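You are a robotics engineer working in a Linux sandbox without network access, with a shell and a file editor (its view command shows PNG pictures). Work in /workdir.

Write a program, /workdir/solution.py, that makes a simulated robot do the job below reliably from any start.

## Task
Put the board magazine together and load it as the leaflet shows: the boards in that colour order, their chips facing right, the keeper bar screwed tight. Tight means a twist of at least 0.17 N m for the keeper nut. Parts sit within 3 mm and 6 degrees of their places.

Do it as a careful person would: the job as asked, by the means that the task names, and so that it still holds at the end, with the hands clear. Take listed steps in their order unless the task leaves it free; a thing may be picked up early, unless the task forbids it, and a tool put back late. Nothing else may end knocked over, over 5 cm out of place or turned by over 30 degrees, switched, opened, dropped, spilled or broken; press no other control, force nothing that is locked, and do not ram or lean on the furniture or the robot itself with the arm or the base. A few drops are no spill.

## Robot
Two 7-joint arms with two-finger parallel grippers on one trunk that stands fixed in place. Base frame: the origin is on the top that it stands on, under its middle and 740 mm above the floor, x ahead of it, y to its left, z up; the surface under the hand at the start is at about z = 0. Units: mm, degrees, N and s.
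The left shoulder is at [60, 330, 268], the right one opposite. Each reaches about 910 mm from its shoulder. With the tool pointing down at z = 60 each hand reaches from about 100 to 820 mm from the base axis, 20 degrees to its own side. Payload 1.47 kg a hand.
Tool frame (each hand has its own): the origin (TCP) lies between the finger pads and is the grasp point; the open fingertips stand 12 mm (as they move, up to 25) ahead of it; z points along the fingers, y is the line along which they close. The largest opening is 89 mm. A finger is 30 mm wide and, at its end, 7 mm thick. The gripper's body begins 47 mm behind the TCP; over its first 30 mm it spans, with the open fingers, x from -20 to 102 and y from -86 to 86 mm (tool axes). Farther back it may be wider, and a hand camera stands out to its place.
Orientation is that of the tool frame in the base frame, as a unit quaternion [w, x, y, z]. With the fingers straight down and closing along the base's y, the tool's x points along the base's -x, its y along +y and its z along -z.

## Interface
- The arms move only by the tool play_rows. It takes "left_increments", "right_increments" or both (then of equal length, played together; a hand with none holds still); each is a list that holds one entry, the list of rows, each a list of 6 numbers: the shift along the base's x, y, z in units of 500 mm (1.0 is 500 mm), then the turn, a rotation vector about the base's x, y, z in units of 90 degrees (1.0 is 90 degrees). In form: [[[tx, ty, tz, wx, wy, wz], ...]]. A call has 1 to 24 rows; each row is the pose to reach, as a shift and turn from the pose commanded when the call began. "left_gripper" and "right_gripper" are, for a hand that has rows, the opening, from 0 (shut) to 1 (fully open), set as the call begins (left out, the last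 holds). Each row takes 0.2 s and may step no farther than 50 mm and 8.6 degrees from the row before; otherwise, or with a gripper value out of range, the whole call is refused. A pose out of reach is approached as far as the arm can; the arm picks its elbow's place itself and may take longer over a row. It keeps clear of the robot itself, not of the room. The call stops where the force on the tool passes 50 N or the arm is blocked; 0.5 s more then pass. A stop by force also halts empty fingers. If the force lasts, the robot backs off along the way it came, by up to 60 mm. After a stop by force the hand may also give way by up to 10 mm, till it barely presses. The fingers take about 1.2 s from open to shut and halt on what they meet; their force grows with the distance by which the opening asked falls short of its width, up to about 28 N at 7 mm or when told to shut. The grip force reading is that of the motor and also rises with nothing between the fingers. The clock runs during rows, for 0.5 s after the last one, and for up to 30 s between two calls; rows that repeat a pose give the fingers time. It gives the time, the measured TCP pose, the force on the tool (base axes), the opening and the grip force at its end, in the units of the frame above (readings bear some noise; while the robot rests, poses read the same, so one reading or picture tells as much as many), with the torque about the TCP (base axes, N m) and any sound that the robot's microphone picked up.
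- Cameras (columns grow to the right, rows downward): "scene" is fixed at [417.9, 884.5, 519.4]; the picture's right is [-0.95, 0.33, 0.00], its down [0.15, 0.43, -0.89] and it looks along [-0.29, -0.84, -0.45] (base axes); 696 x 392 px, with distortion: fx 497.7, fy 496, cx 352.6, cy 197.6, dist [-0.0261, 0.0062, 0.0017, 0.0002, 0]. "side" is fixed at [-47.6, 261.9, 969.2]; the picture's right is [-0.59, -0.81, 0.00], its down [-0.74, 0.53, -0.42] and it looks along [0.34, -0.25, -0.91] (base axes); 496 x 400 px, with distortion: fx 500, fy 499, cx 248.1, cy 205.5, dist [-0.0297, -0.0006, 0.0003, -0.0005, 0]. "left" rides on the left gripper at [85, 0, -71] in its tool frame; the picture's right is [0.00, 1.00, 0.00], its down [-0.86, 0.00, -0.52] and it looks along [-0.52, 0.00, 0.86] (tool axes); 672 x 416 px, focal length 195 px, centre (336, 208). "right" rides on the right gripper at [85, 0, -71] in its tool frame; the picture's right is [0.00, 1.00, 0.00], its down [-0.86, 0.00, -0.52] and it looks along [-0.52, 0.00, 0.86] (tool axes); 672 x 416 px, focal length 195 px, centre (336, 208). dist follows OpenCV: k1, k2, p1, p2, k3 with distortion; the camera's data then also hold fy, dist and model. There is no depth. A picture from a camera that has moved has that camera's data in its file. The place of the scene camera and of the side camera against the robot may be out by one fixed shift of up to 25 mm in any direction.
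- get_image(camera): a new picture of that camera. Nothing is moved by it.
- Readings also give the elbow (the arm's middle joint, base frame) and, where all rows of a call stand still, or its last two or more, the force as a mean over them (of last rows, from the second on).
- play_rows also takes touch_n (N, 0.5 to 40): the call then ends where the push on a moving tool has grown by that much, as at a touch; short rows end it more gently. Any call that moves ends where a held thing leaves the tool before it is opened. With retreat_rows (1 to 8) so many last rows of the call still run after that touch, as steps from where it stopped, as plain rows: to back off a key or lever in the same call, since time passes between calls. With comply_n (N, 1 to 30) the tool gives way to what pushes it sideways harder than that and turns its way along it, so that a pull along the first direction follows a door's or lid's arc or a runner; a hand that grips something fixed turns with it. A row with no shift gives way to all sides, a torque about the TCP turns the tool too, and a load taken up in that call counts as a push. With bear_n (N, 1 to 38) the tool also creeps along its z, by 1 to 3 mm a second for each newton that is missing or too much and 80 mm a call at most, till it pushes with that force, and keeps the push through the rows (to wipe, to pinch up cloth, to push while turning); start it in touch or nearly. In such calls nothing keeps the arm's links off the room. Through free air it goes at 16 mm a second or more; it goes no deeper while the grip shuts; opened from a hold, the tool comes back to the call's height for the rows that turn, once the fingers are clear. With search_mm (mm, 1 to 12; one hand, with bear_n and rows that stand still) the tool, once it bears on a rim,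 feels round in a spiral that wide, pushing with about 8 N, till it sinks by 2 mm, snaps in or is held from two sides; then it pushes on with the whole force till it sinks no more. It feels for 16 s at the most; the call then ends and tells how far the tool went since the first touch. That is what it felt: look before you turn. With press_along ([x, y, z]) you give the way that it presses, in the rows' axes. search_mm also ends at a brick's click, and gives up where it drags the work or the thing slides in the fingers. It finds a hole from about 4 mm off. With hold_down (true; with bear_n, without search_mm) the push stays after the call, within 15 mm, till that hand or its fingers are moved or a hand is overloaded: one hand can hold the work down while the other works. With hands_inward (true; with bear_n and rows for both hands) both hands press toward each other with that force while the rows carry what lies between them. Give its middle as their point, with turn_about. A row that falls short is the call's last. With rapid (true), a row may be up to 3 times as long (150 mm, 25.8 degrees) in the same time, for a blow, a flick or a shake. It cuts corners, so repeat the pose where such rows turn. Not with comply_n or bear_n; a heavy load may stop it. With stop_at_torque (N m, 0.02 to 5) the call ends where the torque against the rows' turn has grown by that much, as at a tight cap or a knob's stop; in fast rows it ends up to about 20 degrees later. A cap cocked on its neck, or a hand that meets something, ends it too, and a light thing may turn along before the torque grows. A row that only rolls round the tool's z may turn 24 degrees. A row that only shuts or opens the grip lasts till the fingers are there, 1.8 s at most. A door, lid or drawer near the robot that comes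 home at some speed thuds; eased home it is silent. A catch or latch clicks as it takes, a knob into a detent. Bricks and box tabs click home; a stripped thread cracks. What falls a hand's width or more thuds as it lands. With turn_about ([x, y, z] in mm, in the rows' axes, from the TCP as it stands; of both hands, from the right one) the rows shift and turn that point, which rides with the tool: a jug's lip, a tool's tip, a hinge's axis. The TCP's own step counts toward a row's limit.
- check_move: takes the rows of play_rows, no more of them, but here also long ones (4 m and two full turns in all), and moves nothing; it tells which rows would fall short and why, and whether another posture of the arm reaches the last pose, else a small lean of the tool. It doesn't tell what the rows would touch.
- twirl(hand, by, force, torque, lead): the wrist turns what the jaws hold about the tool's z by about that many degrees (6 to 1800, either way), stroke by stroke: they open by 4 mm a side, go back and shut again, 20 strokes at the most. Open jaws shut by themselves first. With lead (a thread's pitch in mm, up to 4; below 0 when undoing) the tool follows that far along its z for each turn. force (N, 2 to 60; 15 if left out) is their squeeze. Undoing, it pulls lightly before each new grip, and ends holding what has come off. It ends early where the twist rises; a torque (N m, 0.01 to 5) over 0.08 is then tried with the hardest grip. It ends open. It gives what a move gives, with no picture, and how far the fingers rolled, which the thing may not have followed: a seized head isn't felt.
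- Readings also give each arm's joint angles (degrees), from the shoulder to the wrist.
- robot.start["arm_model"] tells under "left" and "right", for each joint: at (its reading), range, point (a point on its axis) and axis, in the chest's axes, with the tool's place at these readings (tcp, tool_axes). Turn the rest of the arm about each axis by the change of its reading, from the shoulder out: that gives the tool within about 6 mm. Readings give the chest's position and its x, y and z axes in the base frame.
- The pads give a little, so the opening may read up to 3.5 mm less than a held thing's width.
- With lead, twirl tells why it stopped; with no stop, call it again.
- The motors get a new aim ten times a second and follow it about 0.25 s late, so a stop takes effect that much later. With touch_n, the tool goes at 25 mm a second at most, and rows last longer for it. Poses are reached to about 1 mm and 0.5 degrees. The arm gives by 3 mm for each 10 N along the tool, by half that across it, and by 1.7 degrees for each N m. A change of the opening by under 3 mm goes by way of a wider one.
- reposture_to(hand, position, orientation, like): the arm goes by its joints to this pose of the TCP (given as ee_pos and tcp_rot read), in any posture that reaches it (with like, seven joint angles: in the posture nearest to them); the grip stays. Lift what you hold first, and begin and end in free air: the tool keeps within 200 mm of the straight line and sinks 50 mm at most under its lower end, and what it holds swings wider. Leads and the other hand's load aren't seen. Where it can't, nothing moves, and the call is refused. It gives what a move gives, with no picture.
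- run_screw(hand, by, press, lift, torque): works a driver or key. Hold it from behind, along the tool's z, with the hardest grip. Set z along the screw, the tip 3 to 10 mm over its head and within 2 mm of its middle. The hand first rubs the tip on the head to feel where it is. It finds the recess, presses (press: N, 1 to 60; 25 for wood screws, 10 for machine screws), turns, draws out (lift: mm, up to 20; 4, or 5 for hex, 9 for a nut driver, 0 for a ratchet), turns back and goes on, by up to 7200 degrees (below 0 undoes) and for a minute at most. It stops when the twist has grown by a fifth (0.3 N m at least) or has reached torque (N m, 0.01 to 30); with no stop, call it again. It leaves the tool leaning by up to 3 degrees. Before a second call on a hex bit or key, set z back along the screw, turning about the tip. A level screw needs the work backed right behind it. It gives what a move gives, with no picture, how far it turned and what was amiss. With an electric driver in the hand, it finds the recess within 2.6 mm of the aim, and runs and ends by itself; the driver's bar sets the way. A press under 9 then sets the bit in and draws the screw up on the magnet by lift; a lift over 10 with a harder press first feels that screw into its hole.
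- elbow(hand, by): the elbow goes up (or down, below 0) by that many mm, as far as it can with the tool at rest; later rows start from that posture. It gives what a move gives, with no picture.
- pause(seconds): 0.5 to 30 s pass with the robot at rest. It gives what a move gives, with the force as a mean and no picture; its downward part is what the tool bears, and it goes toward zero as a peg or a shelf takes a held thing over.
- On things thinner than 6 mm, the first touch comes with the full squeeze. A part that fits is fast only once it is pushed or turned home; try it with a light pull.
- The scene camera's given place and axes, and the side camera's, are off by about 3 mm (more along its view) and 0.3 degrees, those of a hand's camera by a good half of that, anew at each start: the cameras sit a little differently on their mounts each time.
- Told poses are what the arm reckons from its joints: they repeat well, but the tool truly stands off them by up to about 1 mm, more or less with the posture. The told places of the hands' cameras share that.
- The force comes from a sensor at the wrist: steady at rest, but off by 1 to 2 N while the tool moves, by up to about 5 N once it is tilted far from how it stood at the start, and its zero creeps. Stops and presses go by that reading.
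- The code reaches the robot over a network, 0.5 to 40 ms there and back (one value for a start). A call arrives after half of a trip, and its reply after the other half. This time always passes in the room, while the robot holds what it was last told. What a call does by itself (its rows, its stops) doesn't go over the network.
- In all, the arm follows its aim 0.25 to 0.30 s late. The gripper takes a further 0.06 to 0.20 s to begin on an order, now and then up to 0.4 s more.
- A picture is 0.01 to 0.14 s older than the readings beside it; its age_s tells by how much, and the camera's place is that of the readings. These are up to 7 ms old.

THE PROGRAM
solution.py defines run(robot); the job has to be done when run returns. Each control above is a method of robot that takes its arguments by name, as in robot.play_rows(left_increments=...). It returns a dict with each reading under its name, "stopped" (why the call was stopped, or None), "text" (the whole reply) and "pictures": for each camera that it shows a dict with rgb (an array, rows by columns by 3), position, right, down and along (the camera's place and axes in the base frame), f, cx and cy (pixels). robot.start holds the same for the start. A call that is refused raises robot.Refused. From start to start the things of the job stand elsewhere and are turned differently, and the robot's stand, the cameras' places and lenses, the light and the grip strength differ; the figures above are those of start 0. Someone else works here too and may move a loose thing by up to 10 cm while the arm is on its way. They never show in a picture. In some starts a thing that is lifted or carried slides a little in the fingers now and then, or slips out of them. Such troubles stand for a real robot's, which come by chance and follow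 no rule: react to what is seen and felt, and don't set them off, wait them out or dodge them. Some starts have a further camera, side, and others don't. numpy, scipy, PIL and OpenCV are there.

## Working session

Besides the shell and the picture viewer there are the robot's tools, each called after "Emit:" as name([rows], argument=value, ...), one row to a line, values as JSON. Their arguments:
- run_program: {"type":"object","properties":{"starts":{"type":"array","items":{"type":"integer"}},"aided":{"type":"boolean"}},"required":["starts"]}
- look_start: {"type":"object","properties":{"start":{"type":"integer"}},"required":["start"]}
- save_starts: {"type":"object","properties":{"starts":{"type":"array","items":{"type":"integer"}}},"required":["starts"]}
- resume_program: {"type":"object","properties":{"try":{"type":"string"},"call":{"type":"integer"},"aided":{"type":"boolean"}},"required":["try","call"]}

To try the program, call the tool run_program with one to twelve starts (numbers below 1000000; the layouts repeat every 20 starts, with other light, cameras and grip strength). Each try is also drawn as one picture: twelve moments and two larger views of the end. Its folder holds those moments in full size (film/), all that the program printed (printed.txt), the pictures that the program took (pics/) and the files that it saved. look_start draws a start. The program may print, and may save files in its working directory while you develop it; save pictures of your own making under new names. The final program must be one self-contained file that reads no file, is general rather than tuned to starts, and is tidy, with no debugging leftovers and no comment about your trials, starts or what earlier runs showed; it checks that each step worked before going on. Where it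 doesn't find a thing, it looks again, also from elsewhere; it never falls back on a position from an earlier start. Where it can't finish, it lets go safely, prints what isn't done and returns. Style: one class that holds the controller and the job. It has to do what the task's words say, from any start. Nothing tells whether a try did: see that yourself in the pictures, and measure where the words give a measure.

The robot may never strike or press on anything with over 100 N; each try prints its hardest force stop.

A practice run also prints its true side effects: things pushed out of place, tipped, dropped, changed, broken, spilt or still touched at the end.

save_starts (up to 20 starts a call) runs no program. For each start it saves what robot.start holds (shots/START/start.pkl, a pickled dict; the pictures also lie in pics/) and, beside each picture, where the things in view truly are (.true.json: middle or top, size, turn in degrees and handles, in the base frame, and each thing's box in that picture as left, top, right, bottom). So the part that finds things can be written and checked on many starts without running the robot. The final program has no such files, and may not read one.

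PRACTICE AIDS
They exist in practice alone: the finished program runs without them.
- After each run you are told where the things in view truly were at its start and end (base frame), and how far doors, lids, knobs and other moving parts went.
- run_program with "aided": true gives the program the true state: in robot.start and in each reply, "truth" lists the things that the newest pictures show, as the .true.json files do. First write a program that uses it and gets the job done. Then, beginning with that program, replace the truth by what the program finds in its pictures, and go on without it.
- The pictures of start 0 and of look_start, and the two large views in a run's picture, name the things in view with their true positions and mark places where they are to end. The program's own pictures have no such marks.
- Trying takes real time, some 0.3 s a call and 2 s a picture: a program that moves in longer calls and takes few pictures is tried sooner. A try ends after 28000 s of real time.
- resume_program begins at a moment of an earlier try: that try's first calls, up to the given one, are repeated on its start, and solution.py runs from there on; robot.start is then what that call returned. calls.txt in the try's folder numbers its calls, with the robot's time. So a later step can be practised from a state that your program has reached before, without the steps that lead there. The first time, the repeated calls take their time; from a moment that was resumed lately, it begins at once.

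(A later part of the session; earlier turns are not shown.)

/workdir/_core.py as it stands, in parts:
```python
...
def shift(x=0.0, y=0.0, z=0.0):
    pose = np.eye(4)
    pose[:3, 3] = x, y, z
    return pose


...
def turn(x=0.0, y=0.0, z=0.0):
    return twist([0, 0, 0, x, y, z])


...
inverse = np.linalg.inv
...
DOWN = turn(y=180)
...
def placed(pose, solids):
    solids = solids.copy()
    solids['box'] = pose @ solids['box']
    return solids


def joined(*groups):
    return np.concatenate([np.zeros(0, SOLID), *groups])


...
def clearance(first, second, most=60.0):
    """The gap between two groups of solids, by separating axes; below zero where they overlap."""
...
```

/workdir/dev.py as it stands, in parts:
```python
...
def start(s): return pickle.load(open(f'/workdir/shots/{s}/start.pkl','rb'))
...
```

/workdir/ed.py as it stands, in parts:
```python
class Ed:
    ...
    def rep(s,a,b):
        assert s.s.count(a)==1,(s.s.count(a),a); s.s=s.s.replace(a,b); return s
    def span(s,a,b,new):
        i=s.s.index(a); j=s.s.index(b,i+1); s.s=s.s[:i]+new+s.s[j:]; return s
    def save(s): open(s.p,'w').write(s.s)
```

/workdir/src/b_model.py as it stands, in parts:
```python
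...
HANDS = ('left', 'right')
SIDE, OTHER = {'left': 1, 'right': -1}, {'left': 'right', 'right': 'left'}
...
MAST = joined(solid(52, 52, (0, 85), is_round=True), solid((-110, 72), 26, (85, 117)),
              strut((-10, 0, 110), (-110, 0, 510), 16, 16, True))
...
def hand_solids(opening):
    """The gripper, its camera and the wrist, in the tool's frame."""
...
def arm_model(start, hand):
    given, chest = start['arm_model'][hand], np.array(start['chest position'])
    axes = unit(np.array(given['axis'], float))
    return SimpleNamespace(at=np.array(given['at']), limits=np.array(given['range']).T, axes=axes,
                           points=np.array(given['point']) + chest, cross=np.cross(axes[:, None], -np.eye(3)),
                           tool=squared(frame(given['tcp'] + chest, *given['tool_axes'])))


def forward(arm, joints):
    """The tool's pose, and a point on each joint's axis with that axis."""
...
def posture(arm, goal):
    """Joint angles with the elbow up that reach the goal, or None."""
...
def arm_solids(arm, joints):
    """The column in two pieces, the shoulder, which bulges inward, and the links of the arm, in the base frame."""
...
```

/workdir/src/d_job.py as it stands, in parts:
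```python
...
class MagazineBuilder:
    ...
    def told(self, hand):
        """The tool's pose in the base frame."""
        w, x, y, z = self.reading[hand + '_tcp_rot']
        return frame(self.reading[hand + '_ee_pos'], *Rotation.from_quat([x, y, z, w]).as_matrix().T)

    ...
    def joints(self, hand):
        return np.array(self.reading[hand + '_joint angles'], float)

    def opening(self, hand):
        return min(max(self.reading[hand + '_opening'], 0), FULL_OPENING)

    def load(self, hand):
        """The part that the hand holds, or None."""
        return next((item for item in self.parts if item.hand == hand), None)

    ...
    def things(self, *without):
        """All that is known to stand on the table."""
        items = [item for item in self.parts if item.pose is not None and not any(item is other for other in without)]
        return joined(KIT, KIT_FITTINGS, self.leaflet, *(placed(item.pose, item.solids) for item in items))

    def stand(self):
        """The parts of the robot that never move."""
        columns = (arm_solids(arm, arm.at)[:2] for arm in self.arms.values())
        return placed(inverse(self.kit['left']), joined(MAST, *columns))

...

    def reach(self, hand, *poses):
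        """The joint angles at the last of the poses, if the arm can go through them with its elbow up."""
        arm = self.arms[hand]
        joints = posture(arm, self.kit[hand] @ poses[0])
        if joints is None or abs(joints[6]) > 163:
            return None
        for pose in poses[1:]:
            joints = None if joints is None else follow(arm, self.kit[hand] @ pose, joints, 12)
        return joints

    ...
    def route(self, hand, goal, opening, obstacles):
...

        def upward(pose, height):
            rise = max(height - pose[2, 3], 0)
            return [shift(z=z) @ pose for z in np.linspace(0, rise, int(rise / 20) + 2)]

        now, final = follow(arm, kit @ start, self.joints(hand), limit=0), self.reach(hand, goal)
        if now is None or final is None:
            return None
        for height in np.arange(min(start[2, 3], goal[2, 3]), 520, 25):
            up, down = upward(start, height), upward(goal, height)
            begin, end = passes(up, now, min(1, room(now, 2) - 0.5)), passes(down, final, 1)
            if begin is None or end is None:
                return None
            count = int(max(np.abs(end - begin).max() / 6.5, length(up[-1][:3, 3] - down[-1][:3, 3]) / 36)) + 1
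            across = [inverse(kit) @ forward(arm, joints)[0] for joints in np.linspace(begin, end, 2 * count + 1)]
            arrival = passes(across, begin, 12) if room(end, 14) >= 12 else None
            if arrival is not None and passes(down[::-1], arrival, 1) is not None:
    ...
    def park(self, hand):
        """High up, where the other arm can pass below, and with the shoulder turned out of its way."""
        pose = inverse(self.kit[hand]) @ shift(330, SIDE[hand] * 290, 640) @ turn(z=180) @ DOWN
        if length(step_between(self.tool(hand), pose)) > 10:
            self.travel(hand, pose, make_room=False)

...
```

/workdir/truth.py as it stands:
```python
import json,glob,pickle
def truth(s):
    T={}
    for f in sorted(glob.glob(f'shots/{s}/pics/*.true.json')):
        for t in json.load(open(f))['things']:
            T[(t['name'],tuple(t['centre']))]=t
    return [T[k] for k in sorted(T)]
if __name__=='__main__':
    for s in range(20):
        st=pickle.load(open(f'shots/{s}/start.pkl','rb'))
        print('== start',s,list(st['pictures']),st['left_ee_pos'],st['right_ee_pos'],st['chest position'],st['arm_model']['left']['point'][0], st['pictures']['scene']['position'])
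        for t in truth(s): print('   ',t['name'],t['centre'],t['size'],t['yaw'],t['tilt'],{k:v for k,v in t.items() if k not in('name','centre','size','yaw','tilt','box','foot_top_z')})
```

```bash
cd /workdir; cat mock.py debug_tail.py build.sh mockall.sh lg.sh ed.py dev.py v1.py
```

```text
import sys,pickle,time,glob,numpy as np,cv2
from truth import truth
S=int(sys.argv[1]); SLIPS=dict(x.split(':') for x in sys.argv[2:])   # liftnumber:mode
G={'LOGNAME':f'm/log{S}.txt','VIEWNAME':f'm/views{S}.pkl'}
exec(compile(''.join(open(f).read() for f in sorted(glob.glob('src/[a-z]_*.py')))+open('debug_tail.py').read(),'_core.py','exec'),G); globals().update({k:v for k,v in G.items() if not k.startswith('__')})

import os; rng=np.random.default_rng(int(os.environ.get('SEED',S)))
NUTS={0:[(55,450),(100,-4)],1:[(34,207),(152,-248)],2:[(396,-268),(463,398)],3:[(346,349),(459,-249)],4:[(70,-218),(164,488,44)],5:[(38,-127),(135,59)],6:[(174,-312),(533,275)],7:[(79,-234),(235,512)],8:[(151,-66),(282,524)],9:[(121,199),(176,-234)],10:[(382,442),(403,-27)],11:[(176,-14),(553,373)],12:[(180,464),(218,-278)],13:[(150,461),(214,-296)],14:[(155,-243),(243,463)],15:[(320,-248,45),(408,281)],16:[(93,87),(218,442)],17:[(106,83),(147,451)],18:[(97,195),(265,-207)],19:[(262,534),(278,-290)]}
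class Mock:
    class Refused(Exception): pass
    def __init__(s):
        st=pickle.load(open(f'shots/{S}/start.pkl','rb')); s.st=st; s.t=0
        b=[t for t in truth(S) if t['name']=='keeper bar'][0]['centre']; s.K=K=shift(b[0]-88,b[1])
        lf=[t for t in truth(S) if 'leaf' in t['name']]
        L=shift(*lf[0]['centre'][:2],4)@turn(z=lf[0]['yaw']+90)@shift(x=-96.5) if lf else K@shift(215,20,4)
        plan=L@turn(y=-60)@shift(PLAN_HEIGHT,PLAN_Y)@np.diag([PLAN_SCALE,PLAN_SCALE,1,1])
        cols=dict(r='red',g='green',b='blue')
        s.decor=placed(plan,joined(solid(56,138,(0,.1),'steel'),*(placed(shift(y=q*STUD_Y),solid(12,12,(0,.3),'red',True)) for q in SIDES),*(solid(30,(y-3.5,y+3.5),(0,.2),cols[c]) for y,c in zip(GROOVES,'ggbrgbbr')),solid(11,135,(0,.25),'bright')))
        s.fixed=joined(placed(K,joined(KIT,KIT_FITTINGS)),placed(L,LEAFLET))
        P=[]
        for x,y,c in [(46,-200,'green'),(46,-280,'green'),(126,-280,'blue'),(126,-200,'red'),(126,280,'green'),(46,280,'blue'),(126,200,'blue'),(46,200,'red')]:
            P.append(part(BOARD,board_solids(c),K@shift(x,y,8)@turn(x=4)@shift(z=44)))
        for q in SIDES: P.append(part(PLATE,plate_solids(),K@shift(-36,q*225,30)@turn(z=90)))
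        for q in SIDES: P.append(part(WALL,wall_solids(),K@shift(146+16.5*q,0,8)@turn(z=-90*q)@turn(x=rng.uniform(3,6))@shift(z=36)))
        P.append(part(BAR,bar_solids(),K@shift(88,0,20)@turn(z=90)))
        for n in NUTS[S]:
            p=moved(inverse(K),(n[0],n[1],0)); on=-69<p[0]<181 and abs(p[1])<360
            T=shift(n[0],n[1],18 if on else 10)
            if len(n)>2: T=shift(n[0],n[1],11.4)@turn(z=rng.uniform(0,360))@turn(x=45)
            P.append(part(NUT,nut_solids(),T))
        s.P=P; s.arm={h:arm_model(st,h) for h in HANDS}; s.j={h:np.array(st[h+'_joint angles']) for h in HANDS}
        s.cmd={h:forward(s.arm[h],s.j[h])[0] for h in HANDS}; s.op={h:88.8 for h in HANDS}; s.hold={h:None for h in HANDS}
        s.mount={h:twist(rng.normal(size=6)*[1,1.2,2,.12,.12,.12]) for h in HANDS}; s.lifts=0; s.slip=None; s.said=set()
        s.start={**st,**s.read()}
    def tool(s,h): return forward(s.arm[h],s.j[h])[0]
    def read(s,stop=None):
        r={'t':s.t,'stopped':stop,'text':''}
        for h in HANDS:
            T=s.tool(h); q=Rotation.from_matrix(T[:3,:3]).as_quat()
            r.update({h+'_ee_pos':T[:3,3].round(1),h+'_tcp_rot':np.roll(q,1).round(3),h+'_opening':round(s.op[h],1),h+'_joint angles':s.j[h].round(1),h+'_contact_force':[0,0,0]})
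        return r
    def body(s,h): return joined(placed(s.tool(h),hand_solids(s.op[h])),arm_solids(s.arm[h],s.j[h])[2:][::-1])
    def stand(s): return joined(MAST,*(arm_solids(s.arm[h],s.j[h])[:2] for h in HANDS))
    def say(s,*a):
        if a[:3] not in s.said: s.said.add(a[:3]); print('  MOCK',round(s.t),*a); G['_log']('MOCK',*a)
    def collide(s,h):
        held=s.hold[h] and s.hold[h][0]
        B=s.body(h)
        for nm,o in [('fixed',s.fixed),('other',s.body(OTHER[h]))]+[(p.kind.name+str(i),placed(p.pose,p.solids)) for i,p in enumerate(s.P) if p is not held]:
            c=clearance(B,o,1)
            if c<-1: s.say('hand',h,nm,round(c,1),s.tool(h)[:3,3]-s.K[:3,3])
        if clearance(B[:-1],s.stand(),1)<-1: s.say('hand',h,'stand')
    def play_rows(s,**k):
        h='left' if 'left_increments' in k else 'right'; rows=np.array(k[h+'_increments'][0])*[500,500,500,90,90,90]
        assert 1<=len(rows)<=24
        poses=[stepped(s.cmd[h],r) for r in rows]
        for a,b in zip([s.cmd[h]]+poses,poses):
            d=step_between(a,b)
            if length(d[:3])>50 or length(d[3:])>8.6: raise s.Refused(f'step {d}')
        if h+'_gripper' in k: assert 0<=k[h+'_gripper']<=1; s.setgrip(h,k[h+'_gripper']*88.8)
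        if 'bear_n' in k: s.say('bear',h,s.t); poses=[]
        stop=None
        for n,T in enumerate(poses):
            s.t+=.2; s.cmd[h]=T
            j=follow(s.arm[h],stepped(T,rng.normal(size=6)*[.3,.3,.3,.1,.1,.1]*(n==len(poses)-1)),s.j[h],15,limit=0)
            if j is None: s.say('unreachable',h,s.t,T[:3,3],s.j[h]); s.cmd[h]=s.tool(h); break
            s.j[h]=j
            if s.hold[h]:
                p=s.hold[h][0]; p.pose=s.tool(h)@s.hold[h][1]
                if s.slip and p.pose[2,3]>p.source[2,3]+40: s.drop(h,p); stop='the held thing left the tool'; s.cmd[h]=s.tool(h); break
            s.collide(h)
            if 'touch_n' in k and s.hold[h] and p.kind is NUT and p.pose[2,3]<141.3 and abs(abs((inverse(s.K)@p.pose)[1,3])-STUD_Y)<2 and p.pose[2,3]>130: stop='touch'; s.cmd[h]=s.tool(h); break
        s.t+=.5
        return s.read(stop)
    def drop(s,h,p):
        mode=s.slip; s.slip=None
        if mode=='slide': s.hold[h]=(p,s.hold[h][1]@shift(2,0,-6)@turn(y=5)); return
        s.hold[h]=None; s.op[h]=0
        if mode=='back': p.pose=p.source; return
        others=joined(s.fixed,s.stand(),*(placed(q.pose,q.solids) for q in s.P if q is not p))
        while True:
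            R=turn(z=rng.uniform(0,360))@turn(x=0 if p.kind in (BAR,NUT) else rng.choice([90,-90]))
            xy=p.pose[:2,3]+rng.normal(size=2)*70
            for z in np.arange(60,0,-.5):
                if clearance(placed(shift(*xy,z)@R,p.solids),others,1)<0: break
            if z<30: p.pose=shift(*xy,z+.5)@R; break
        s.say('dropped',p.kind.name,s.t,untwist(inverse(s.K)@p.pose))
    def setgrip(s,h,mm):
        T=s.tool(h)
        if s.hold[h]:
            if mm>s.op[h]:
                p=s.hold[h][0]; s.hold[h]=None; s.op[h]=mm
                if s.hold[OTHER[h]] and s.hold[OTHER[h]][0] is p: return
                L=inverse(s.K)@p.pose; z={'wall':50,'end plate':64,'board':72,'keeper bar':121,'keeper nut':141}[p.kind.name]
                G['_log']('MOCK released',p.kind.name,untwist(L)); p.pose=shift(z=z-L[2,3])@p.pose
            return
        if mm<s.op[h]:
            probe=placed(T,solid(15,s.op[h]/2,(-10,fingertip(s.op[h]*.8)))) 
            for p in s.P:
                if clearance(probe,placed(p.pose,p.solids),1)<0 and mm<1:
                    H=inverse(T)@steadied(p)
                    if p.kind.thin and abs(H[1,1])>.9: H[1,3]=(1.5*H[1,1] if p.kind is WALL else 0)
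                    if p.kind is NUT: w=24; H[1,3]=0
                    else:
                        ax=np.abs(H[1,:3]).argmax(); w={0:2*p.kind.half[0],2:2*p.kind.half[2],1:{'wall':7,'end plate':4,'board':7,'keeper bar':23}[p.kind.name]}[ax]
                    s.hold[h]=(p,H); s.op[h]=w; p.source=p.pose; p.pose=T@H; s.lifts+=1; s.slip=SLIPS.get(str(s.lifts)); G['_log']('MOCK gripped',p.kind.name,H[:3,3],s.lifts); return
        s.op[h]=mm
    def reposture_to(s,hand,position,orientation,like):
        s.j[hand]=follow(s.arm[hand],s.tool(hand),like,limit=0); s.cmd[hand]=s.tool(hand); s.t+=2.5; return s.read()
    def twirl(s,hand,**k):
        T=s.tool(hand); p=min((p for p in s.P if p.kind is NUT),key=lambda p:length((p.pose-T)[:3,3]))
        G['_log']('MOCK twirl',(inverse(T)@p.pose)[:3,3]); p.pose=shift(*p.pose[:2,3],135); s.t+=165
        return s.read('the twist at the wrist rose to the torque asked for')
    def get_image(s,camera):
        told=s.tool(camera)@CAMERA; v=SimpleNamespace(pose=told@s.mount[camera],focal=195.,centre=np.array([335.5,207.5]))
        R=joined(s.stand(),*map(s.body,HANDS)); R['paint']='paper'
        sizes=length(R['box'][:,:3,:3],axis=1); R['paint'][np.sort(sizes,1)[:,1]<17]='black'
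        scene=joined(s.fixed,s.decor,R,*(placed(p.pose,p.solids) for p in s.P))
        rr,cc=np.mgrid[:416,:672]; rays=rays_through(v,np.column_stack([cc.ravel(),rr.ravel()])).reshape(416,672,3)
        depth=np.full((416,672),np.inf); im=np.zeros((416,672,3),np.float32)+PAINT['room']
        for i in range(len(scene)):
            px,d=project(v,moved(scene['box'][i],EDGES[False][:,:2].reshape(-1,3)))
            if d.max()<1: continue
            lo,hi=np.clip([px.min(0),px.max(0)+2],0,(672,416)).astype(int)
            sl=np.s_[lo[1]:hi[1],lo[0]:hi[0]]; r=rays[sl]
            if not r.size: continue
            t=cast(v.pose[:3,3],r.reshape(-1,3),scene[i:i+1])[0].reshape(r.shape[:2])
            m=t<depth[sl]; depth[sl][m]=t[m]; im[sl][m]=PAINT[scene['paint'][i]]
        im=cv2.GaussianBlur(im,(0,0),.7)+rng.normal(size=im.shape)*2
        return {'pictures':{camera:dict(rgb=np.clip(im,0,255).astype(np.uint8),position=told[:3,3],right=told[:3,0],down=told[:3,1],along=told[:3,2],f=195.,cx=336.,cy=208.)}}
m=Mock(); t=time.time(); G['run'](m); print(S,'sim',round(m.t),'real',round(time.time()-t),'pictures',len(G['_VIEWS']))


# ---- development only: logging
import pickle, time, traceback
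np.set_printoptions(precision=1, suppress=True, linewidth=200)
_LOG = open(globals().get('LOGNAME', 'log.txt'), 'w')
_VIEWS = []
_B = [None]
def _log(*a): print(f"{_B[0].reading['t']:7.1f} {time.process_time():5.0f}", *a, file=_LOG, flush=True)
def _name(it): return it.kind.name.split()[-1] + str([i for i, p in enumerate(_B[0].parts) if p is it][0])
def _p(T): return None if T is None else untwist(T)
def _wrap(name, before=None, after=None):
    inner = getattr(MagazineBuilder, name)
    def outer(self, *a, **k):
        _B[0] = self
        if before: before(self, *a, **k)
        try: r = inner(self, *a, **k)
        except (InterruptedError, RuntimeError) as e:
            if not getattr(e, 'logged', 0): _log('!!', name, e); e.logged = 1
            raise
        if after: after(self, r, *a, **k)
        return r
    setattr(MagazineBuilder, name, outer)
def _after_call(self, r, control, **k):
    h = k.get('hand') or ('left' if 'left_increments' in k else 'right'); R = self.reading
    o = {x: v for x, v in k.items() if 'increments' not in x and x not in ('hand', 'press_along', 'position', 'orientation', 'like') and 'gripper' not in x}
    if r or o or control[0] == 'r' or length(R[h + '_contact_force']) > 3 or h + '_gripper' in k:
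        _log('   ', h[0], control[:5], o or '', self.tool(h)[:3, 3], 'F', R[h + '_contact_force'], 'op', R[h + '_opening'], [round(j) for j in R[h + '_joint angles']], r[:110], R.get('fingers rolled', ''))
_wrap('call', after=_after_call)
def _after_look(self, v, hand):
    _VIEWS.append(dict(t=self.reading['t'], hand=hand, rgb=v.raw, told=v.told, pose=v.pose, robot=v.robot, focal=v.focal, centre=v.centre, leaflet=self.leaflet,
                       parts=[(p.kind.name, getattr(p, 'colour', None), p.pose, p.hand) for p in self.parts], truth=v.truth, kit=self.kit[hand]))
    _log('  look', len(_VIEWS) - 1, hand[0], v.matched, v.pose[:3, 3], 'kit', np.array2string(_p(self.kit[hand]), precision=2))
_wrap('look', after=_after_look)
_mv = make_view
def make_view(picture):
    v = _mv(picture); v.raw = picture['rgb']; v.truth = None; return v
_fp = fit_pose
def fit_pose(views, solids, others, guess, spread, pivot=None, spacing=2.0):
    pose, seen = _fp(views, solids, others, guess, spread, pivot, spacing)
    caller = traceback.extract_stack(limit=2)[0].name
    if caller in ('<genexpr>', 'line_up', 'inspect') or (caller == 'register' and seen < 0.7):
        _log('  fit', caller, len(views), round(seen, 2), 'moved', _p(inverse(guess) @ pose), 'at', _p(pose))
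    return pose, seen
_lk = likeliest
def likeliest(views, solids, known, guesses, spread, pivot=None):
    r = _lk(views, solids, known, guesses, spread, pivot)
    _log('  likeliest', len(views), len(guesses), _p(r[0]), 'lean', None if r[0] is None else round(lean_of(r[0])), round(r[1], 2), round(r[2])); return r
_cal = calibrate
def calibrate(views):
    m = _cal(views); _log('mount', np.array2string(_p(m), precision=2), [np.array2string(_p(v.told @ m @ inverse(v.pose)), precision=2) for v in views]); return m
_wrap('install', before=lambda s, it: _log('INSTALL', _name(it), getattr(it, 'colour', ''), 'goal', _p(it.goal)), after=lambda s, r, it: _log('HOME', _name(it), error_of(it)[0], round(error_of(it)[1], 1)))
_wrap('take', before=lambda s, it, p: _log('take', _name(it), p.hand, 'cost', round(p.cost, 1), 'op', p.opening, 'w', p.grasp.width, 'tip', moved(p.grasp.pose, (0, 0, fingertip(p.grasp.width))), 'z', (it.pose @ p.grasp.pose)[:3, 2] * 10, 'x', (it.pose @ p.grasp.pose)[:3, 0] * 10))
_wrap('lower', before=lambda s, it, seat: _log('lower drop', seat.drop, 'hold change', _p(it.grasp.pose @ it.hold)), after=lambda s, r, it, seat: _log('lowered', r, step_between(seat.goal, it.pose)))
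for _n in ('locate', 'hand_over', 'tighten'): _wrap(_n, before=lambda s, it, n=_n: _log(n.upper(), _name(it)), after=lambda s, r, it, n=_n: _log(n, 'gave', r, _p(it.pose)))
_wrap('park', before=lambda s, h: _log('park', h))
_wrap('read_racks', after=lambda s, r, v: _log('racks', [b.colour for b in s.boards], s.order))
def run(robot):
    b = _B[0] = MagazineBuilder(robot)
    try: b.do_job()
    finally:
        for v in _VIEWS: v['rgb'] = cv2.imencode('.jpg', v['rgb'], [cv2.IMWRITE_JPEG_QUALITY, 97, cv2.IMWRITE_JPEG_SAMPLING_FACTOR, 0x111111])[1]
        pickle.dump(_VIEWS, open(globals().get('VIEWNAME', 'views.pkl'), 'wb'))
def _why(self, r, hand, goal, opening, obstacles):
    if r is not None: return
    final = self.reach(hand, goal)
    if final is None: return _log('  noroute: goal out of reach', hand, _p(goal))
    B = self.body(hand, final, opening); gaps = np.array([[clearance(B[i:i+1], obstacles[j:j+1], 20) for j in range(len(obstacles))] for i in range(len(B))])
    i, j = np.unravel_index(gaps.argmin(), gaps.shape)
    _log('  noroute', hand, 'from', self.tool(hand)[:3, 3], self.joints(hand).round(), 'to', goal[:3, 3], final.round(), 'gap', gaps.min().round(1), 'piece', i, 'vs', obstacles['paint'][j], obstacles['box'][j, :3, 3])
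_wrap('route', after=_why)
#!/bin/bash
cd /workdir
if [ "$1" = final ]; then cat src/[a-z]_*.py > solution.py; else cat src/[a-z]_*.py $2 debug_tail.py > solution.py; fi
python3 -c "import ast;ast.parse(open('solution.py').read())"; wc -l solution.py
#!/bin/bash
# mockall.sh "args1" "args2" ...
cd /workdir; export OMP_NUM_THREADS=1 OPENBLAS_NUM_THREADS=1
printf '%s\n' "$@" | xargs -P2 -I{} sh -c 'python3 mock.py {} 2>&1 | grep -v -E "leaflet shows|hand (left|right) wall1[01] -[123]" | uniq -c | sed -E "s/ +/ /g" | cut -c1-200 > "m/out_$(echo {} | tr " :" "__").txt"'
#!/bin/bash
# lg.sh file from to [regex-exclude]
awk -v a=${2:-0} -v b=${3:-1e9} '$1>=a && $1<=b' $1 | grep -Ev "${4:-elbow|  look|park}" | sed -E 's/F \[0, 0, 0\] //; s/ +/ /g; s/\[ /[/g; s/ \]/]/g' | cut -c1-${W:-190}
class Ed:
    def __init__(s,p): s.p='/workdir/'+p; s.s=open(s.p).read()
    def rep(s,a,b):
        assert s.s.count(a)==1,(s.s.count(a),a); s.s=s.s.replace(a,b); return s
    def span(s,a,b,new):
        i=s.s.index(a); j=s.s.index(b,i+1); s.s=s.s[:i]+new+s.s[j:]; return s
    def save(s): open(s.p,'w').write(s.s)
import pickle,sys,time,importlib.util,glob
open('/workdir/_core.py','w').write(''.join(open(f).read() for f in sorted(glob.glob('/workdir/src/[a-z]_*.py'))))
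from _core import *
np.set_printoptions(precision=2,suppress=True,linewidth=200)
from truth import truth
def start(s): return pickle.load(open(f'/workdir/shots/{s}/start.pkl','rb'))
def origin(s):
    b=[t for t in truth(s) if t['name']=='keeper bar'][0]['centre']; return np.array([b[0]-88,b[1],0.])
def tpose(p,R): return frame(p,*np.array(R).T)
def qpose(p,q): return tpose(p,Rotation.from_quat([*q[1:],q[0]]).as_matrix())
def initial():
    P=[]
    for x,y,c in [(46,-200,'green'),(46,-280,'green'),(126,-280,'blue'),(126,-200,'red'),(126,280,'green'),(46,280,'blue'),(126,200,'blue'),(46,200,'red')]:
        P.append((shift(x,y,8)@turn(x=4)@shift(z=44),board_solids(c)))
    for s in (1,-1): P.append((shift(-36,s*225,30)@turn(z=90),plate_solids()))
    P.append((shift(129.5,0,44)@turn(z=90),wall_solids())); P.append((shift(162.5,0,44)@turn(z=-90),wall_solids()))
    P.append((shift(88,0,20)@turn(z=90),bar_solids()))
    return P
def draw(view,solids,others,sc=2,sp=3,im=None,col=(0,255,255)):
    if im is None: im=cv2.resize(np.clip(255*(view.rgb[:,:,::-1]/255)**.8,0,255).astype(np.uint8),None,fx=sc,fy=sc,interpolation=cv2.INTER_CUBIC)
    for p in outline(view,solids,others,sp)[1]:
        q=np.round((p+.5)*sc-.5).astype(int); im[max(q[1],0):q[1]+1+(sc>1),max(q[0],0):q[0]+1+(sc>1)]=col
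    return im
def from_truth(t,O):
    n=t['name']; c=np.array(t['centre'])-O
    if 'wall' in n:
        T=shift(*c)@turn(z=t['yaw'])@shift(y=1.5); return T,wall_solids()
    if 'plate' in n: return shift(*c)@turn(z=t['yaw']),plate_solids()
    if 'finished board' in n:
        T=shift(*c)@turn(z=t['yaw'])@turn(x=4 if t['tilt']>=4 else 0)@shift(y=1.65); return T,board_solids(n.split()[0])
    if n=='keeper bar': return shift(*c)@turn(z=90),bar_solids()
    if n=='keeper nut': return shift(*c),nut_solids()
def crop_montage(ims,cols):
    while len(ims)%cols: ims.append(ims[0]*0)
    return np.vstack([np.hstack(ims[i:i+cols]) for i in range(0,len(ims),cols)])
KINDS={k.name:k for k in (WALL,PLATE,BOARD,BAR,NUT)}
def solids_of(name,col): return {'wall':wall_solids,'end plate':plate_solids,'keeper bar':bar_solids,'keeper nut':nut_solids}[name]() if name!='board' else board_solids(col or 'robot')
_RUNS={}
def load(run,k):
    if run not in _RUNS: _RUNS[run]=pickle.load(open(f'/workdir/runs/{run}/views.pkl' if '_' in run else f'/workdir/m/views{run}.pkl','rb'))
    d=_RUNS[run][k]; T=d['told']
    v=make_view(dict(rgb=cv2.imdecode(d['rgb'],1),position=T[:3,3],right=T[:3,0],down=T[:3,1],along=T[:3,2],f=d['focal'],cx=d['centre'][0]+.5,cy=d['centre'][1]+.5))
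    v.pose,v.robot,v.leaflet,v.kit,v.hand,v.t=d['pose'],d['robot'],d['leaflet'],d['kit'],d['hand'],d['t']
    v.parts=[SimpleNamespace(kind=KINDS[n],solids=solids_of(n,c),pose=p,hand=h,colour=c) for n,c,p,h in d['parts']]
    return v
def things(v,*wo): return joined(KIT,KIT_FITTINGS,v.leaflet,*(placed(p.pose,p.solids) for i,p in enumerate(v.parts) if p.pose is not None and i not in wo))
def crop(v,im,at,sc,w,h):
    c=((project(v,np.array(at,float))[0]+.5)*sc).astype(int); c=np.clip(c,0,im.shape[1::-1])+800; im=cv2.copyMakeBorder(im,800,800,800,800,0)
    return im[c[1]-h//2:c[1]+h//2,c[0]-w//2:c[0]+w//2]
def label(im,t): return cv2.putText(im.copy(),str(t),(4,14),0,.5,(255,255,255),1)
from dev import *
run=sys.argv[1]; sc=int(sys.argv[2]); w,h=map(int,sys.argv[3].split('x')); cols=int(sys.argv[4]); ims=[]
for a in sys.argv[5:]:
    k,i=map(int,a.split(':')); v=load(run,k); p=v.parts[i]
    im=draw(v,placed(p.pose,p.solids),things(v,i),sc,4); im=draw(v,KIT,things(v)[len(KIT):],sc,6,im,(0,255,0))
    ims.append(label(crop(v,im,p.pose[:3,3],sc,w,h),a))
cv2.imwrite('v/a.png',crop_montage(ims,cols))
```

```bash
cd /workdir; cat > t11.py <<'E'
from dev import *
st=start(0)
for h in HANDS:
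    arm=arm_model(st,h)
    for z in (450,500,550,600,640):
      for x in (250,330):
        for yaw in (180,90*SIDE[h]*-1,90*SIDE[h],0):
            j=posture(arm,shift(x,SIDE[h]*290,z)@turn(z=yaw)@DOWN)
            print(h,x,z,yaw,None if j is None else j.round())
E
python3 t11.py
```

```text
left 250 450 180 [ 12. -47.  -0. 117.  -0. 110.  12.]
left 250 450 -90 [ 12. -47.  -0. 117.  -0. 110. 102.]
left 250 450 90 [ 12. -47.  -0. 117.  -0. 110. -78.]
left 250 450 0 [  12.  -47.   -0.  117.   -0.  110. -168.]
left 330 450 180 [  8. -33.  -0. 110.  -0. 104.   8.]
left 330 450 -90 [  8. -33.  -0. 110.  -0. 104.  98.]
left 330 450 90 [  8. -33.  -0. 110.  -0. 104. -82.]
left 330 450 0 [   8.  -33.   -0.  110.   -0.  104. -172.]
left 250 500 180 [ 12. -41.  -0. 104.  -0. 117.  12.]
left 250 500 -90 [ 12. -41.  -0. 104.  -0. 117. 102.]
left 250 500 90 [ 12. -41.  -0. 104.  -0. 117. -78.]
left 250 500 0 [  12.  -41.   -0.  104.   -0.  117. -168.]
left 330 500 180 [  8. -29.  -0.  97.  -0. 111.   8.]
left 330 500 -90 [  8. -29.  -0.  97.  -0. 111.  98.]
left 330 500 90 [  8. -29.  -0.  97.  -0. 111. -82.]
left 330 500 0 [   9.  -29.   -0.   97.   -0.  111. -172.]
left 250 550 180 [ 12. -34.  -0.  90.  -0. 124.  12.]
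left 250 550 -90 [ 12. -34.  -0.  90.  -0. 124. 102.]
left 250 550 90 [ 12. -34.  -0.  90.  -0. 124. -78.]
left 250 550 0 [  12.  -34.   -0.   90.   -0.  124. -168.]
left 330 550 180 [  8. -22.  -0.  82.  -0. 120.   8.]
left 330 550 -90 [  8. -22.  -0.  82.  -0. 120.  98.]
left 330 550 90 [  8. -22.  -0.  82.  -0. 120. -82.]
left 330 550 0 [   9.  -22.   -0.   82.   -0.  120. -172.]
left 250 600 180 [ 12. -25.  -0.  72.  -0. 133.  12.]
left 250 600 -90 [ 12. -25.  -0.  72.  -0. 133. 102.]
left 250 600 90 [ 12. -25.  -0.  72.  -0. 133. -78.]
left 250 600 0 [  12.  -25.   -0.   72.   -0.  133. -168.]
left 330 600 180 [  8. -13.  -0.  62.  -0. 130.   8.]
left 330 600 -90 [  8. -13.  -0.  62.  -0. 130.  98.]
left 330 600 90 [  8. -13.  -0.  62.  -0. 130. -82.]
left 330 600 0 [   9.  -13.   -0.   62.   -0.  130. -172.]
left 250 640 180 [ 12. -14.  -0.  51.  -0. 144.  12.]
left 250 640 -90 [ 12. -14.  -0.  51.  -0. 144. 102.]
left 250 640 90 [ 12. -14.  -0.  51.  -0. 144. -78.]
left 250 640 0 [  12.  -14.   -0.   51.   -0.  144. -168.]
left 330 640 180 None
left 330 640 -90 None
left 330 640 90 None
left 330 640 0 None
right 250 450 180 [ 12. -47.  -0. 117.  -0. 110.  12.]
right 250 450 90 [ 12. -47.  -0. 117.  -0. 110. 102.]
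right 250 450 -90 [ 12. -47.  -0. 117.  -0. 110. -78.]
right 250 450 0 [  12.  -47.   -0.  117.   -0.  110. -168.]
right 330 450 180 [  8. -34.  -0. 110.  -0. 104.   8.]
right 330 450 90 [  8. -34.  -0. 110.  -0. 104.  98.]
right 330 450 -90 [  8. -34.  -0. 110.  -0. 104. -82.]
right 330 450 0 [   8.  -34.   -0.  110.   -0.  104. -172.]
right 250 500 180 [ 12. -41.  -0. 104.  -0. 117.  12.]
right 250 500 90 [ 12. -41.  -0. 104.  -0. 117. 102.]
right 250 500 -90 [ 12. -41.  -0. 104.  -0. 117. -78.]
right 250 500 0 [  12.  -41.   -0.  104.   -0.  117. -168.]
right 330 500 180 [  8. -29.  -0.  97.  -0. 111.   8.]
right 330 500 90 [  8. -29.   0.  97.  -0. 111.  98.]
right 330 500 -90 [  8. -29.  -0.  97.  -0. 111. -82.]
right 330 500 0 [   8.  -29.   -0.   97.   -0.  111. -172.]
right 250 550 180 [ 12. -34.  -0.  90.  -0. 124.  12.]
right 250 550 90 [ 12. -34.   0.  90.   0. 124. 102.]
right 250 550 -90 [ 12. -34.  -0.  90.  -0. 124. -78.]
right 250 550 0 [  12.  -34.   -0.   90.   -0.  124. -168.]
right 330 550 180 [  8. -22.  -0.  82.  -0. 120.   8.]
right 330 550 90 [  8. -22.   0.  82.   0. 120.  98.]
right 330 550 -90 [  8. -22.  -0.  82.  -0. 120. -82.]
right 330 550 0 [   8.  -22.   -0.   82.   -0.  120. -172.]
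right 250 600 180 [ 12. -25.  -0.  72.  -0. 133.  12.]
right 250 600 90 [ 12. -25.   0.  72.   0. 133. 102.]
right 250 600 -90 [ 12. -25.  -0.  72.  -0. 133. -78.]
right 250 600 0 [  12.  -25.   -0.   72.   -0.  133. -168.]
right 330 600 180 [  8. -13.   0.  62.  -0. 130.   8.]
right 330 600 90 [  8. -13.   0.  62.   0. 130.  98.]
right 330 600 -90 [  8. -13.  -0.  62.  -0. 130. -82.]
right 330 600 0 [   8.  -13.   -0.   62.   -0.  130. -172.]
right 250 640 180 [ 12. -14.  -0.  51.  -0. 144.  12.]
right 250 640 90 [ 12. -14.   0.  51.   0. 144. 102.]
right 250 640 -90 [ 12. -14.  -0.  51.  -0. 144. -78.]
right 250 640 0 [  12.  -14.   -0.   51.   -0.  144. -168.]
right 330 640 180 None
right 330 640 90 None
right 330 640 -90 None
right 330 640 0 None
```

```bash
cd /workdir; python3 - <<'E'
from ed import Ed
e=Ed('src/d_job.py')
e.rep("shift(330, SIDE[hand] * 290, 640)","shift(280, SIDE[hand] * 300, 570)")
e.rep("np.arange(min(start[2, 3], goal[2, 3]), 520, 25)","np.arange(min(start[2, 3], goal[2, 3]), 600, 25)")
e.save()
E
time ./mockall.sh 0 1 3 4 11 16; for i in 0 1 3 4 11 16; do echo == $i; cat m/out_$i.txt; done
```

```text
== 0
 1 MOCK 136 hand right other -7.6 [-15.5 94.9 156. ]
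 14 the left hand has no free way; trying again
 1 stopped, as the keeper nut could not be put in. Not done: the keeper nuts
 1 MOCK 780 hand right keeper nut14 -16.9 [-128.4 -126.3 29.7]
 1 0 sim 796 real 110 pictures 115
== 1
 1 MOCK 136 hand right other -7.0 [-15.1 95. 155.4]
 15 the right hand has no free way; trying again
 1 stopped, as the keeper nut could not be put in. Not done: the keeper nuts
 1 1 sim 516 real 103 pictures 103
== 3
 1 MOCK 481 hand right fixed -1.4 [93.7 0.4 40.2]
 1 the magazine is built, loaded and screwed tight
 1 3 sim 991 real 92 pictures 125
== 4
 1 MOCK 133 hand right other -6.4 [-14.6 95.2 156.6]
 1 stopped, as the keeper nut cannot be passed to the other hand. Not done: the keeper nuts
 1 MOCK 547 hand left keeper nut14 -10.7 [-70. 374. 31.3]
 1 4 sim 559 real 86 pictures 110
== 11
 15 the right hand has no free way; trying again
 1 stopped, as the end plate could not be put in. Not done: the end plates, the boards, the keeper bar, the keeper nuts
 1 11 sim 192 real 31 pictures 23
== 16
 15 the right hand has no free way; trying again
 1 stopped, as the board could not be put in. Not done: the boards, the keeper bar, the keeper nuts
 1 16 sim 279 real 45 pictures 50
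real	4m2.497s
user	7m43.415s
sys	0m3.317s
```

```bash
cd /workdir; for i in 0 1 11 16; do echo == $i; grep -E "noroute" m/log$i.txt | head -3 | cut -c1-260; done; W=200 ./lg.sh m/log0.txt 110 140 "xxxx"
```

```text
== 0
  755.6    87   noroute left from [ 22.1 251.9 198.6] [-45. -22.   0. 149.  25.  94.  28.] to [-106.6  -48.8  210.9] [112. -66.  -3. 177. -54.  66. -82.] gap 20 piece 0 vs beige [56.  0.  4.]
  756.9    89   noroute left from [ 22.1 251.9 198.6] [-45. -22.   0. 149.  25.  94.  28.] to [-106.6  -48.8  210.9] [112. -66.  -3. 177. -54.  66. -82.] gap 20 piece 0 vs beige [56.  0.  4.]
  758.2    90   noroute left from [ 22.1 251.9 198.6] [-45. -22.   0. 149.  25.  94.  28.] to [-106.6  -48.8  210.9] [112. -66.  -3. 177. -54.  66. -82.] gap 20 piece 0 vs beige [56.  0.  4.]
== 1
  512.5    74   noroute right from [ 148.7 -103.5  208.7] [ 31.  17.  -5. 106.  43.  87.  47.] to [-200.2   87.2   87. ] [ 93.  23.  -0. 111.   0.  46.  61.] gap -51.4 piece 17 vs robot [-200.6  147.5  267.9]
  512.5    74   noroute right from [ 148.7 -103.5  208.7] [ 31.  17.  -5. 106.  43.  87.  47.] to [-200.2   87.2   87. ] [ 93.  23.  -0. 111.   0.  46.  61.] gap -51.4 piece 17 vs robot [-200.6  147.5  267.9]
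  512.5    76   noroute right from [ 148.7 -103.5  208.7] [ 31.  17.  -5. 106.  43.  87.  47.] to [-200.2   87.2   87. ] [ 93.  23.   0. 111.   0.  46.  76.] gap -51.4 piece 17 vs robot [-200.6  147.5  267.9]
== 11
  174.3    25   noroute right from [-36.1 210.4  85.3] [ 74.  53.  -0.  62.   0.  65. -16.] to [-15.3  95.7 163.7] [69. 25. -0. 95. -0. 60. 70.] gap 14.5 piece 10 vs steel [  0.  123.5  82.2]
  174.3    25   noroute right from [-36.1 210.4  85.3] [ 74.  53.  -0.  62.   0.  65. -16.] to [-15.3  95.7 163.7] [69. 25. -0. 95. -0. 60. 70.] gap 14.5 piece 10 vs steel [  0.  123.5  82.2]
  174.3    25   noroute right from [-36.1 210.4  85.3] [ 74.  53.  -0.  62.   0.  65. -16.] to [-15.3  95.7 163.7] [69. 25. -0. 95. -0. 60. 70.] gap 14.5 piece 10 vs steel [  0.  123.5  82.2]
== 16
  265.0    41   noroute right from [  46.6 -280.4  126.5] [ 44. -14.  -5. 150.  -2.  44.  40.] to [  0.6  55.1 204.1] [68. 26. -0. 86. -0. 68. 69.] gap 20 piece 0 vs beige [56.  0.  4.]
  265.0    41   noroute right from [  46.6 -280.4  126.5] [ 44. -14.  -5. 150.  -2.  44.  40.] to [  0.6  55.1 204.1] [68. 26. -0. 86. -0. 68. 69.] gap 20 piece 0 vs beige [56.  0.  4.]
  265.0    41   noroute right from [  46.6 -280.4  126.5] [ 44. -14.  -5. 150.  -2.  44.  40.] to [  0.6  55.1 204.1] [68. 26. -0. 86. -0. 68. 69.] gap 20 piece 0 vs beige [56.  0.  4.]
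 110.1 21 look 19 l True [235.6 137.3 175.6] kit [233.63 120.02 0.18 0.06 0.02 -0.01]
 110.1 21 look 20 r True [36.4 86.7 214.8] kit [233.92 119.97 0.3 -0.04 -0.03 -0.12]
 110.1 22 fit inspect 2 0.98 moved [-0. 0.2 0.8 -0.4 -0.1 0.1] at [38.5 0. 50.1 -0.4 0.2 -89.9]
 110.1 22 HOME wall1 [0.2 0. 0.1] 0.4
 110.1 22 INSTALL plate2 goal [0. 95.3 64. 0. 0. 0.4]
 110.1 22 take plate2 right cost 4.9 op 22 w 4 tip [-15. 0. 6.] z [0. 0. -10.] x [0. 10. 0.]
 110.1 22 park left
 116.7 22 r play_ [-36.1 210.3 120.4] op 22.0 [71, 48, 11, 65, -9, 68, -7] 
 116.7 23 look 21 r True [-36.3 297.4 191.8] kit [233.53 119.74 0.12 0.02 -0.1 -0.1]
 116.7 23 likeliest 1 1 [-35.8 225. 30.1 -0.4 -0.3 90.1] lean 0 1.0 571
 119.1 23 r play_ {'touch_n': 6} [-36. 209.8 69.8] op 22.0 [72, 51, 11, 68, -10, 62, -7] 
 120.4 23 r play_ [-35.7 209.9 70.6] op 22.0 [71, 51, 11, 68, -10, 62, -7] 
 121.9 23 r play_ {'touch_n': 6} [-35.7 210. 60.6] op 22.0 [71, 52, 11, 68, -10, 60, -7] 
 121.9 23 MOCK gripped end plate [15.1 0. 30.7] 3
 122.6 23 r play_ [-35.7 210.2 60.5] op 4 [71, 52, 11, 68, -10, 61, -7] 
 132.9 23 l play_ [22.2 223. 181.6] op 70.0 [-18, -30, -19, 156, 21, 84, 40] 
 135.4 23 l repos [22.2 223. 181.6] op 70.0 [-39, -28, 0, 156, 27, 88, 32] 
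 135.4 24 look 22 l True [41.7 332.6 175.7] kit [233.59 119.83 0.1 0.05 0.03 -0.04]
 135.4 24 look 23 r True [71.8 95.8 235.2] kit [233.73 119.92 0.25 -0.08 -0.06 -0.12]
 135.4 24 fit <genexpr> 2 0.99 moved [0.2 0.1 -0.3 -0. 0.3 0.] at [0.3 94.8 133. 0.1 0.1 0.1]
 135.4 24 fit <genexpr> 2 0.99 moved [0.2 0.1 -0.3 -0. 0.3 0.] at [0.3 94.8 133. 0.1 0.1 0.1]
 135.4 24 MOCK hand right other -7.6 [-15.5 94.9 156.]
 136.5 25 look 24 l True [41.6 332.6 175.7] kit [233.58 119.81 0.13 0.04 0.04 -0.05]
 136.5 25 look 25 r True [71.7 96.4 219.8] kit [233.64 120.06 0.31 -0.13 -0.01 -0.12]
 136.5 25 fit <genexpr> 2 1.0 moved [-0.1 -0. -0. -0. -0. 0.] at [-0. 95.1 117.7 0.1 0.1 0.5]
 136.5 25 fit <genexpr> 2 1.0 moved [-0.1 -0. -0. -0. -0. 0.] at [-0. 95.1 117.7 0.1 0.1 0.5]
 137.4 25 lower drop 0 hold change [-0.1 0. -0.1 -0. 0.2 0.]
```

```bash
cd /workdir; python3 - <<'E'
from ed import Ed
e=Ed('src/d_job.py')
e.span("    def stand(self):","    def reach(self",'''    def robot_solids(self):
        """The whole robot as it stands now."""
        return joined(placed(inverse(self.kit['left']), MAST), *map(self.whole, HANDS))

    def whole(self, hand):
        """One arm as it stands now, from its foot to the fingers."""
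        links = arm_solids(self.arms[hand], self.joints(hand))
        return placed(inverse(self.kit[hand]), joined(links, placed(self.told(hand), hand_solids(self.opening(hand)))))

    def obstacles(self, hand, *without):
        """What stays in a hand's way even when the other arm has made room."""
        other = arm_solids(self.arms[OTHER[hand]], self.posture_parked(OTHER[hand]))[:3]
        return joined(self.things(self.load(hand), *without), placed(inverse(self.kit[hand]), joined(MAST, other)))

    def posture_parked(self, hand):
        return posture(self.arms[hand], PARKED[hand])

    def room(self, hand, joints, obstacles, most, opening=0):
        """The gap, up to the most that matters, that the arm keeps to the obstacles and to its own foot.
        What it carries counts by half."""
        arm, item, kit = self.arms[hand], self.load(hand), inverse(self.kit[hand])
        links, tool = placed(kit, arm_solids(arm, joints)), kit @ forward(arm, joints)[0]
        gripper = placed(tool, hand_solids(max(opening, self.opening(hand))))
        gap = min(clearance(joined(links[2:], gripper), obstacles, most), clearance(gripper, links[:3], most))
        if item:
            gap = min(gap, clearance(placed(tool @ item.hold, item.solids), joined(obstacles, links[:3]), 2 * most) / 2)
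        return gap

''')
e.save()
E
grep -n "stand()\|self.body\|self.whole\|free_at" src/d_job.py debug_tail.py | cut -c1-170
```

```text
src/d_job.py:96:        return joined(placed(inverse(self.kit['left']), MAST), *map(self.whole, HANDS))
src/d_job.py:132:    def free_at(self, hand, pose, obstacles, margin):
src/d_job.py:134:        return joints is not None and clearance(self.body(hand, joints), obstacles, margin) >= margin
src/d_job.py:144:            gap = clearance(self.body(hand, joints, opening), obstacles, most)
src/d_job.py:182:        obstacles = joined(self.things(self.load(hand)), self.stand(), self.whole(OTHER[hand]))
src/d_job.py:184:        if all(clearance(self.body(hand, joints), obstacles, gap) >= gap for joints in np.linspace(now, best, 7)):
src/d_job.py:193:        if make_room and joints is not None and clearance(swept(self.body(hand, joints)), self.whole(other), 15) < 15:
src/d_job.py:196:        way = self.route(hand, goal, opening or 0, joined(self.things(self.load(hand)), self.stand(), self.whole(other)))
src/d_job.py:218:        view.pose, view.robot = inverse(self.kit[hand]) @ camera, joined(self.stand(), *map(self.whole, HANDS))
src/d_job.py:221:        view.pose, view.robot = inverse(self.kit[hand]) @ camera, joined(self.stand(), *map(self.whole, HANDS))
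src/d_job.py:251:            obstacles = joined(self.things(), self.stand())
src/d_job.py:256:                pose = next((pose for pose in choices if self.free_at(hand, pose, obstacles, 25)), None)
src/d_job.py:265:        obstacles = joined(self.things(), self.stand(), swept(self.whole(OTHER[hand])))
src/d_job.py:274:            if self.free_at(hand, pose, obstacles, 22):
src/d_job.py:275:                if length(step_between(self.tool(hand), pose)) > 50 or clearance(self.body(hand, self.joints(hand)), obstacles, 15) < 15:
src/d_job.py:316:        obstacles, gripper, seats = joined(self.things(item), self.stand()), hand_solids(width + 6), []
src/d_job.py:333:        obstacles = joined(self.things(item), self.stand(), *([self.whole(item.hand)] if item.hand else []))
src/d_job.py:351:                if joints is None or clearance(self.body(hand, joints)[:3], obstacles, 10) < 10:
src/d_job.py:429:        obstacles = joined(self.things(item), self.stand())
src/d_job.py:434:            spot = next((pose for pose in spots if self.free_at(giver, pose, obstacles, 30)
debug_tail.py:68:    B = self.body(hand, final, opening); gaps = np.array([[clearance(B[i:i+1], obstacles[j:j+1], 20) for j in range(len(obstacles))] for i in range(len(B
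```

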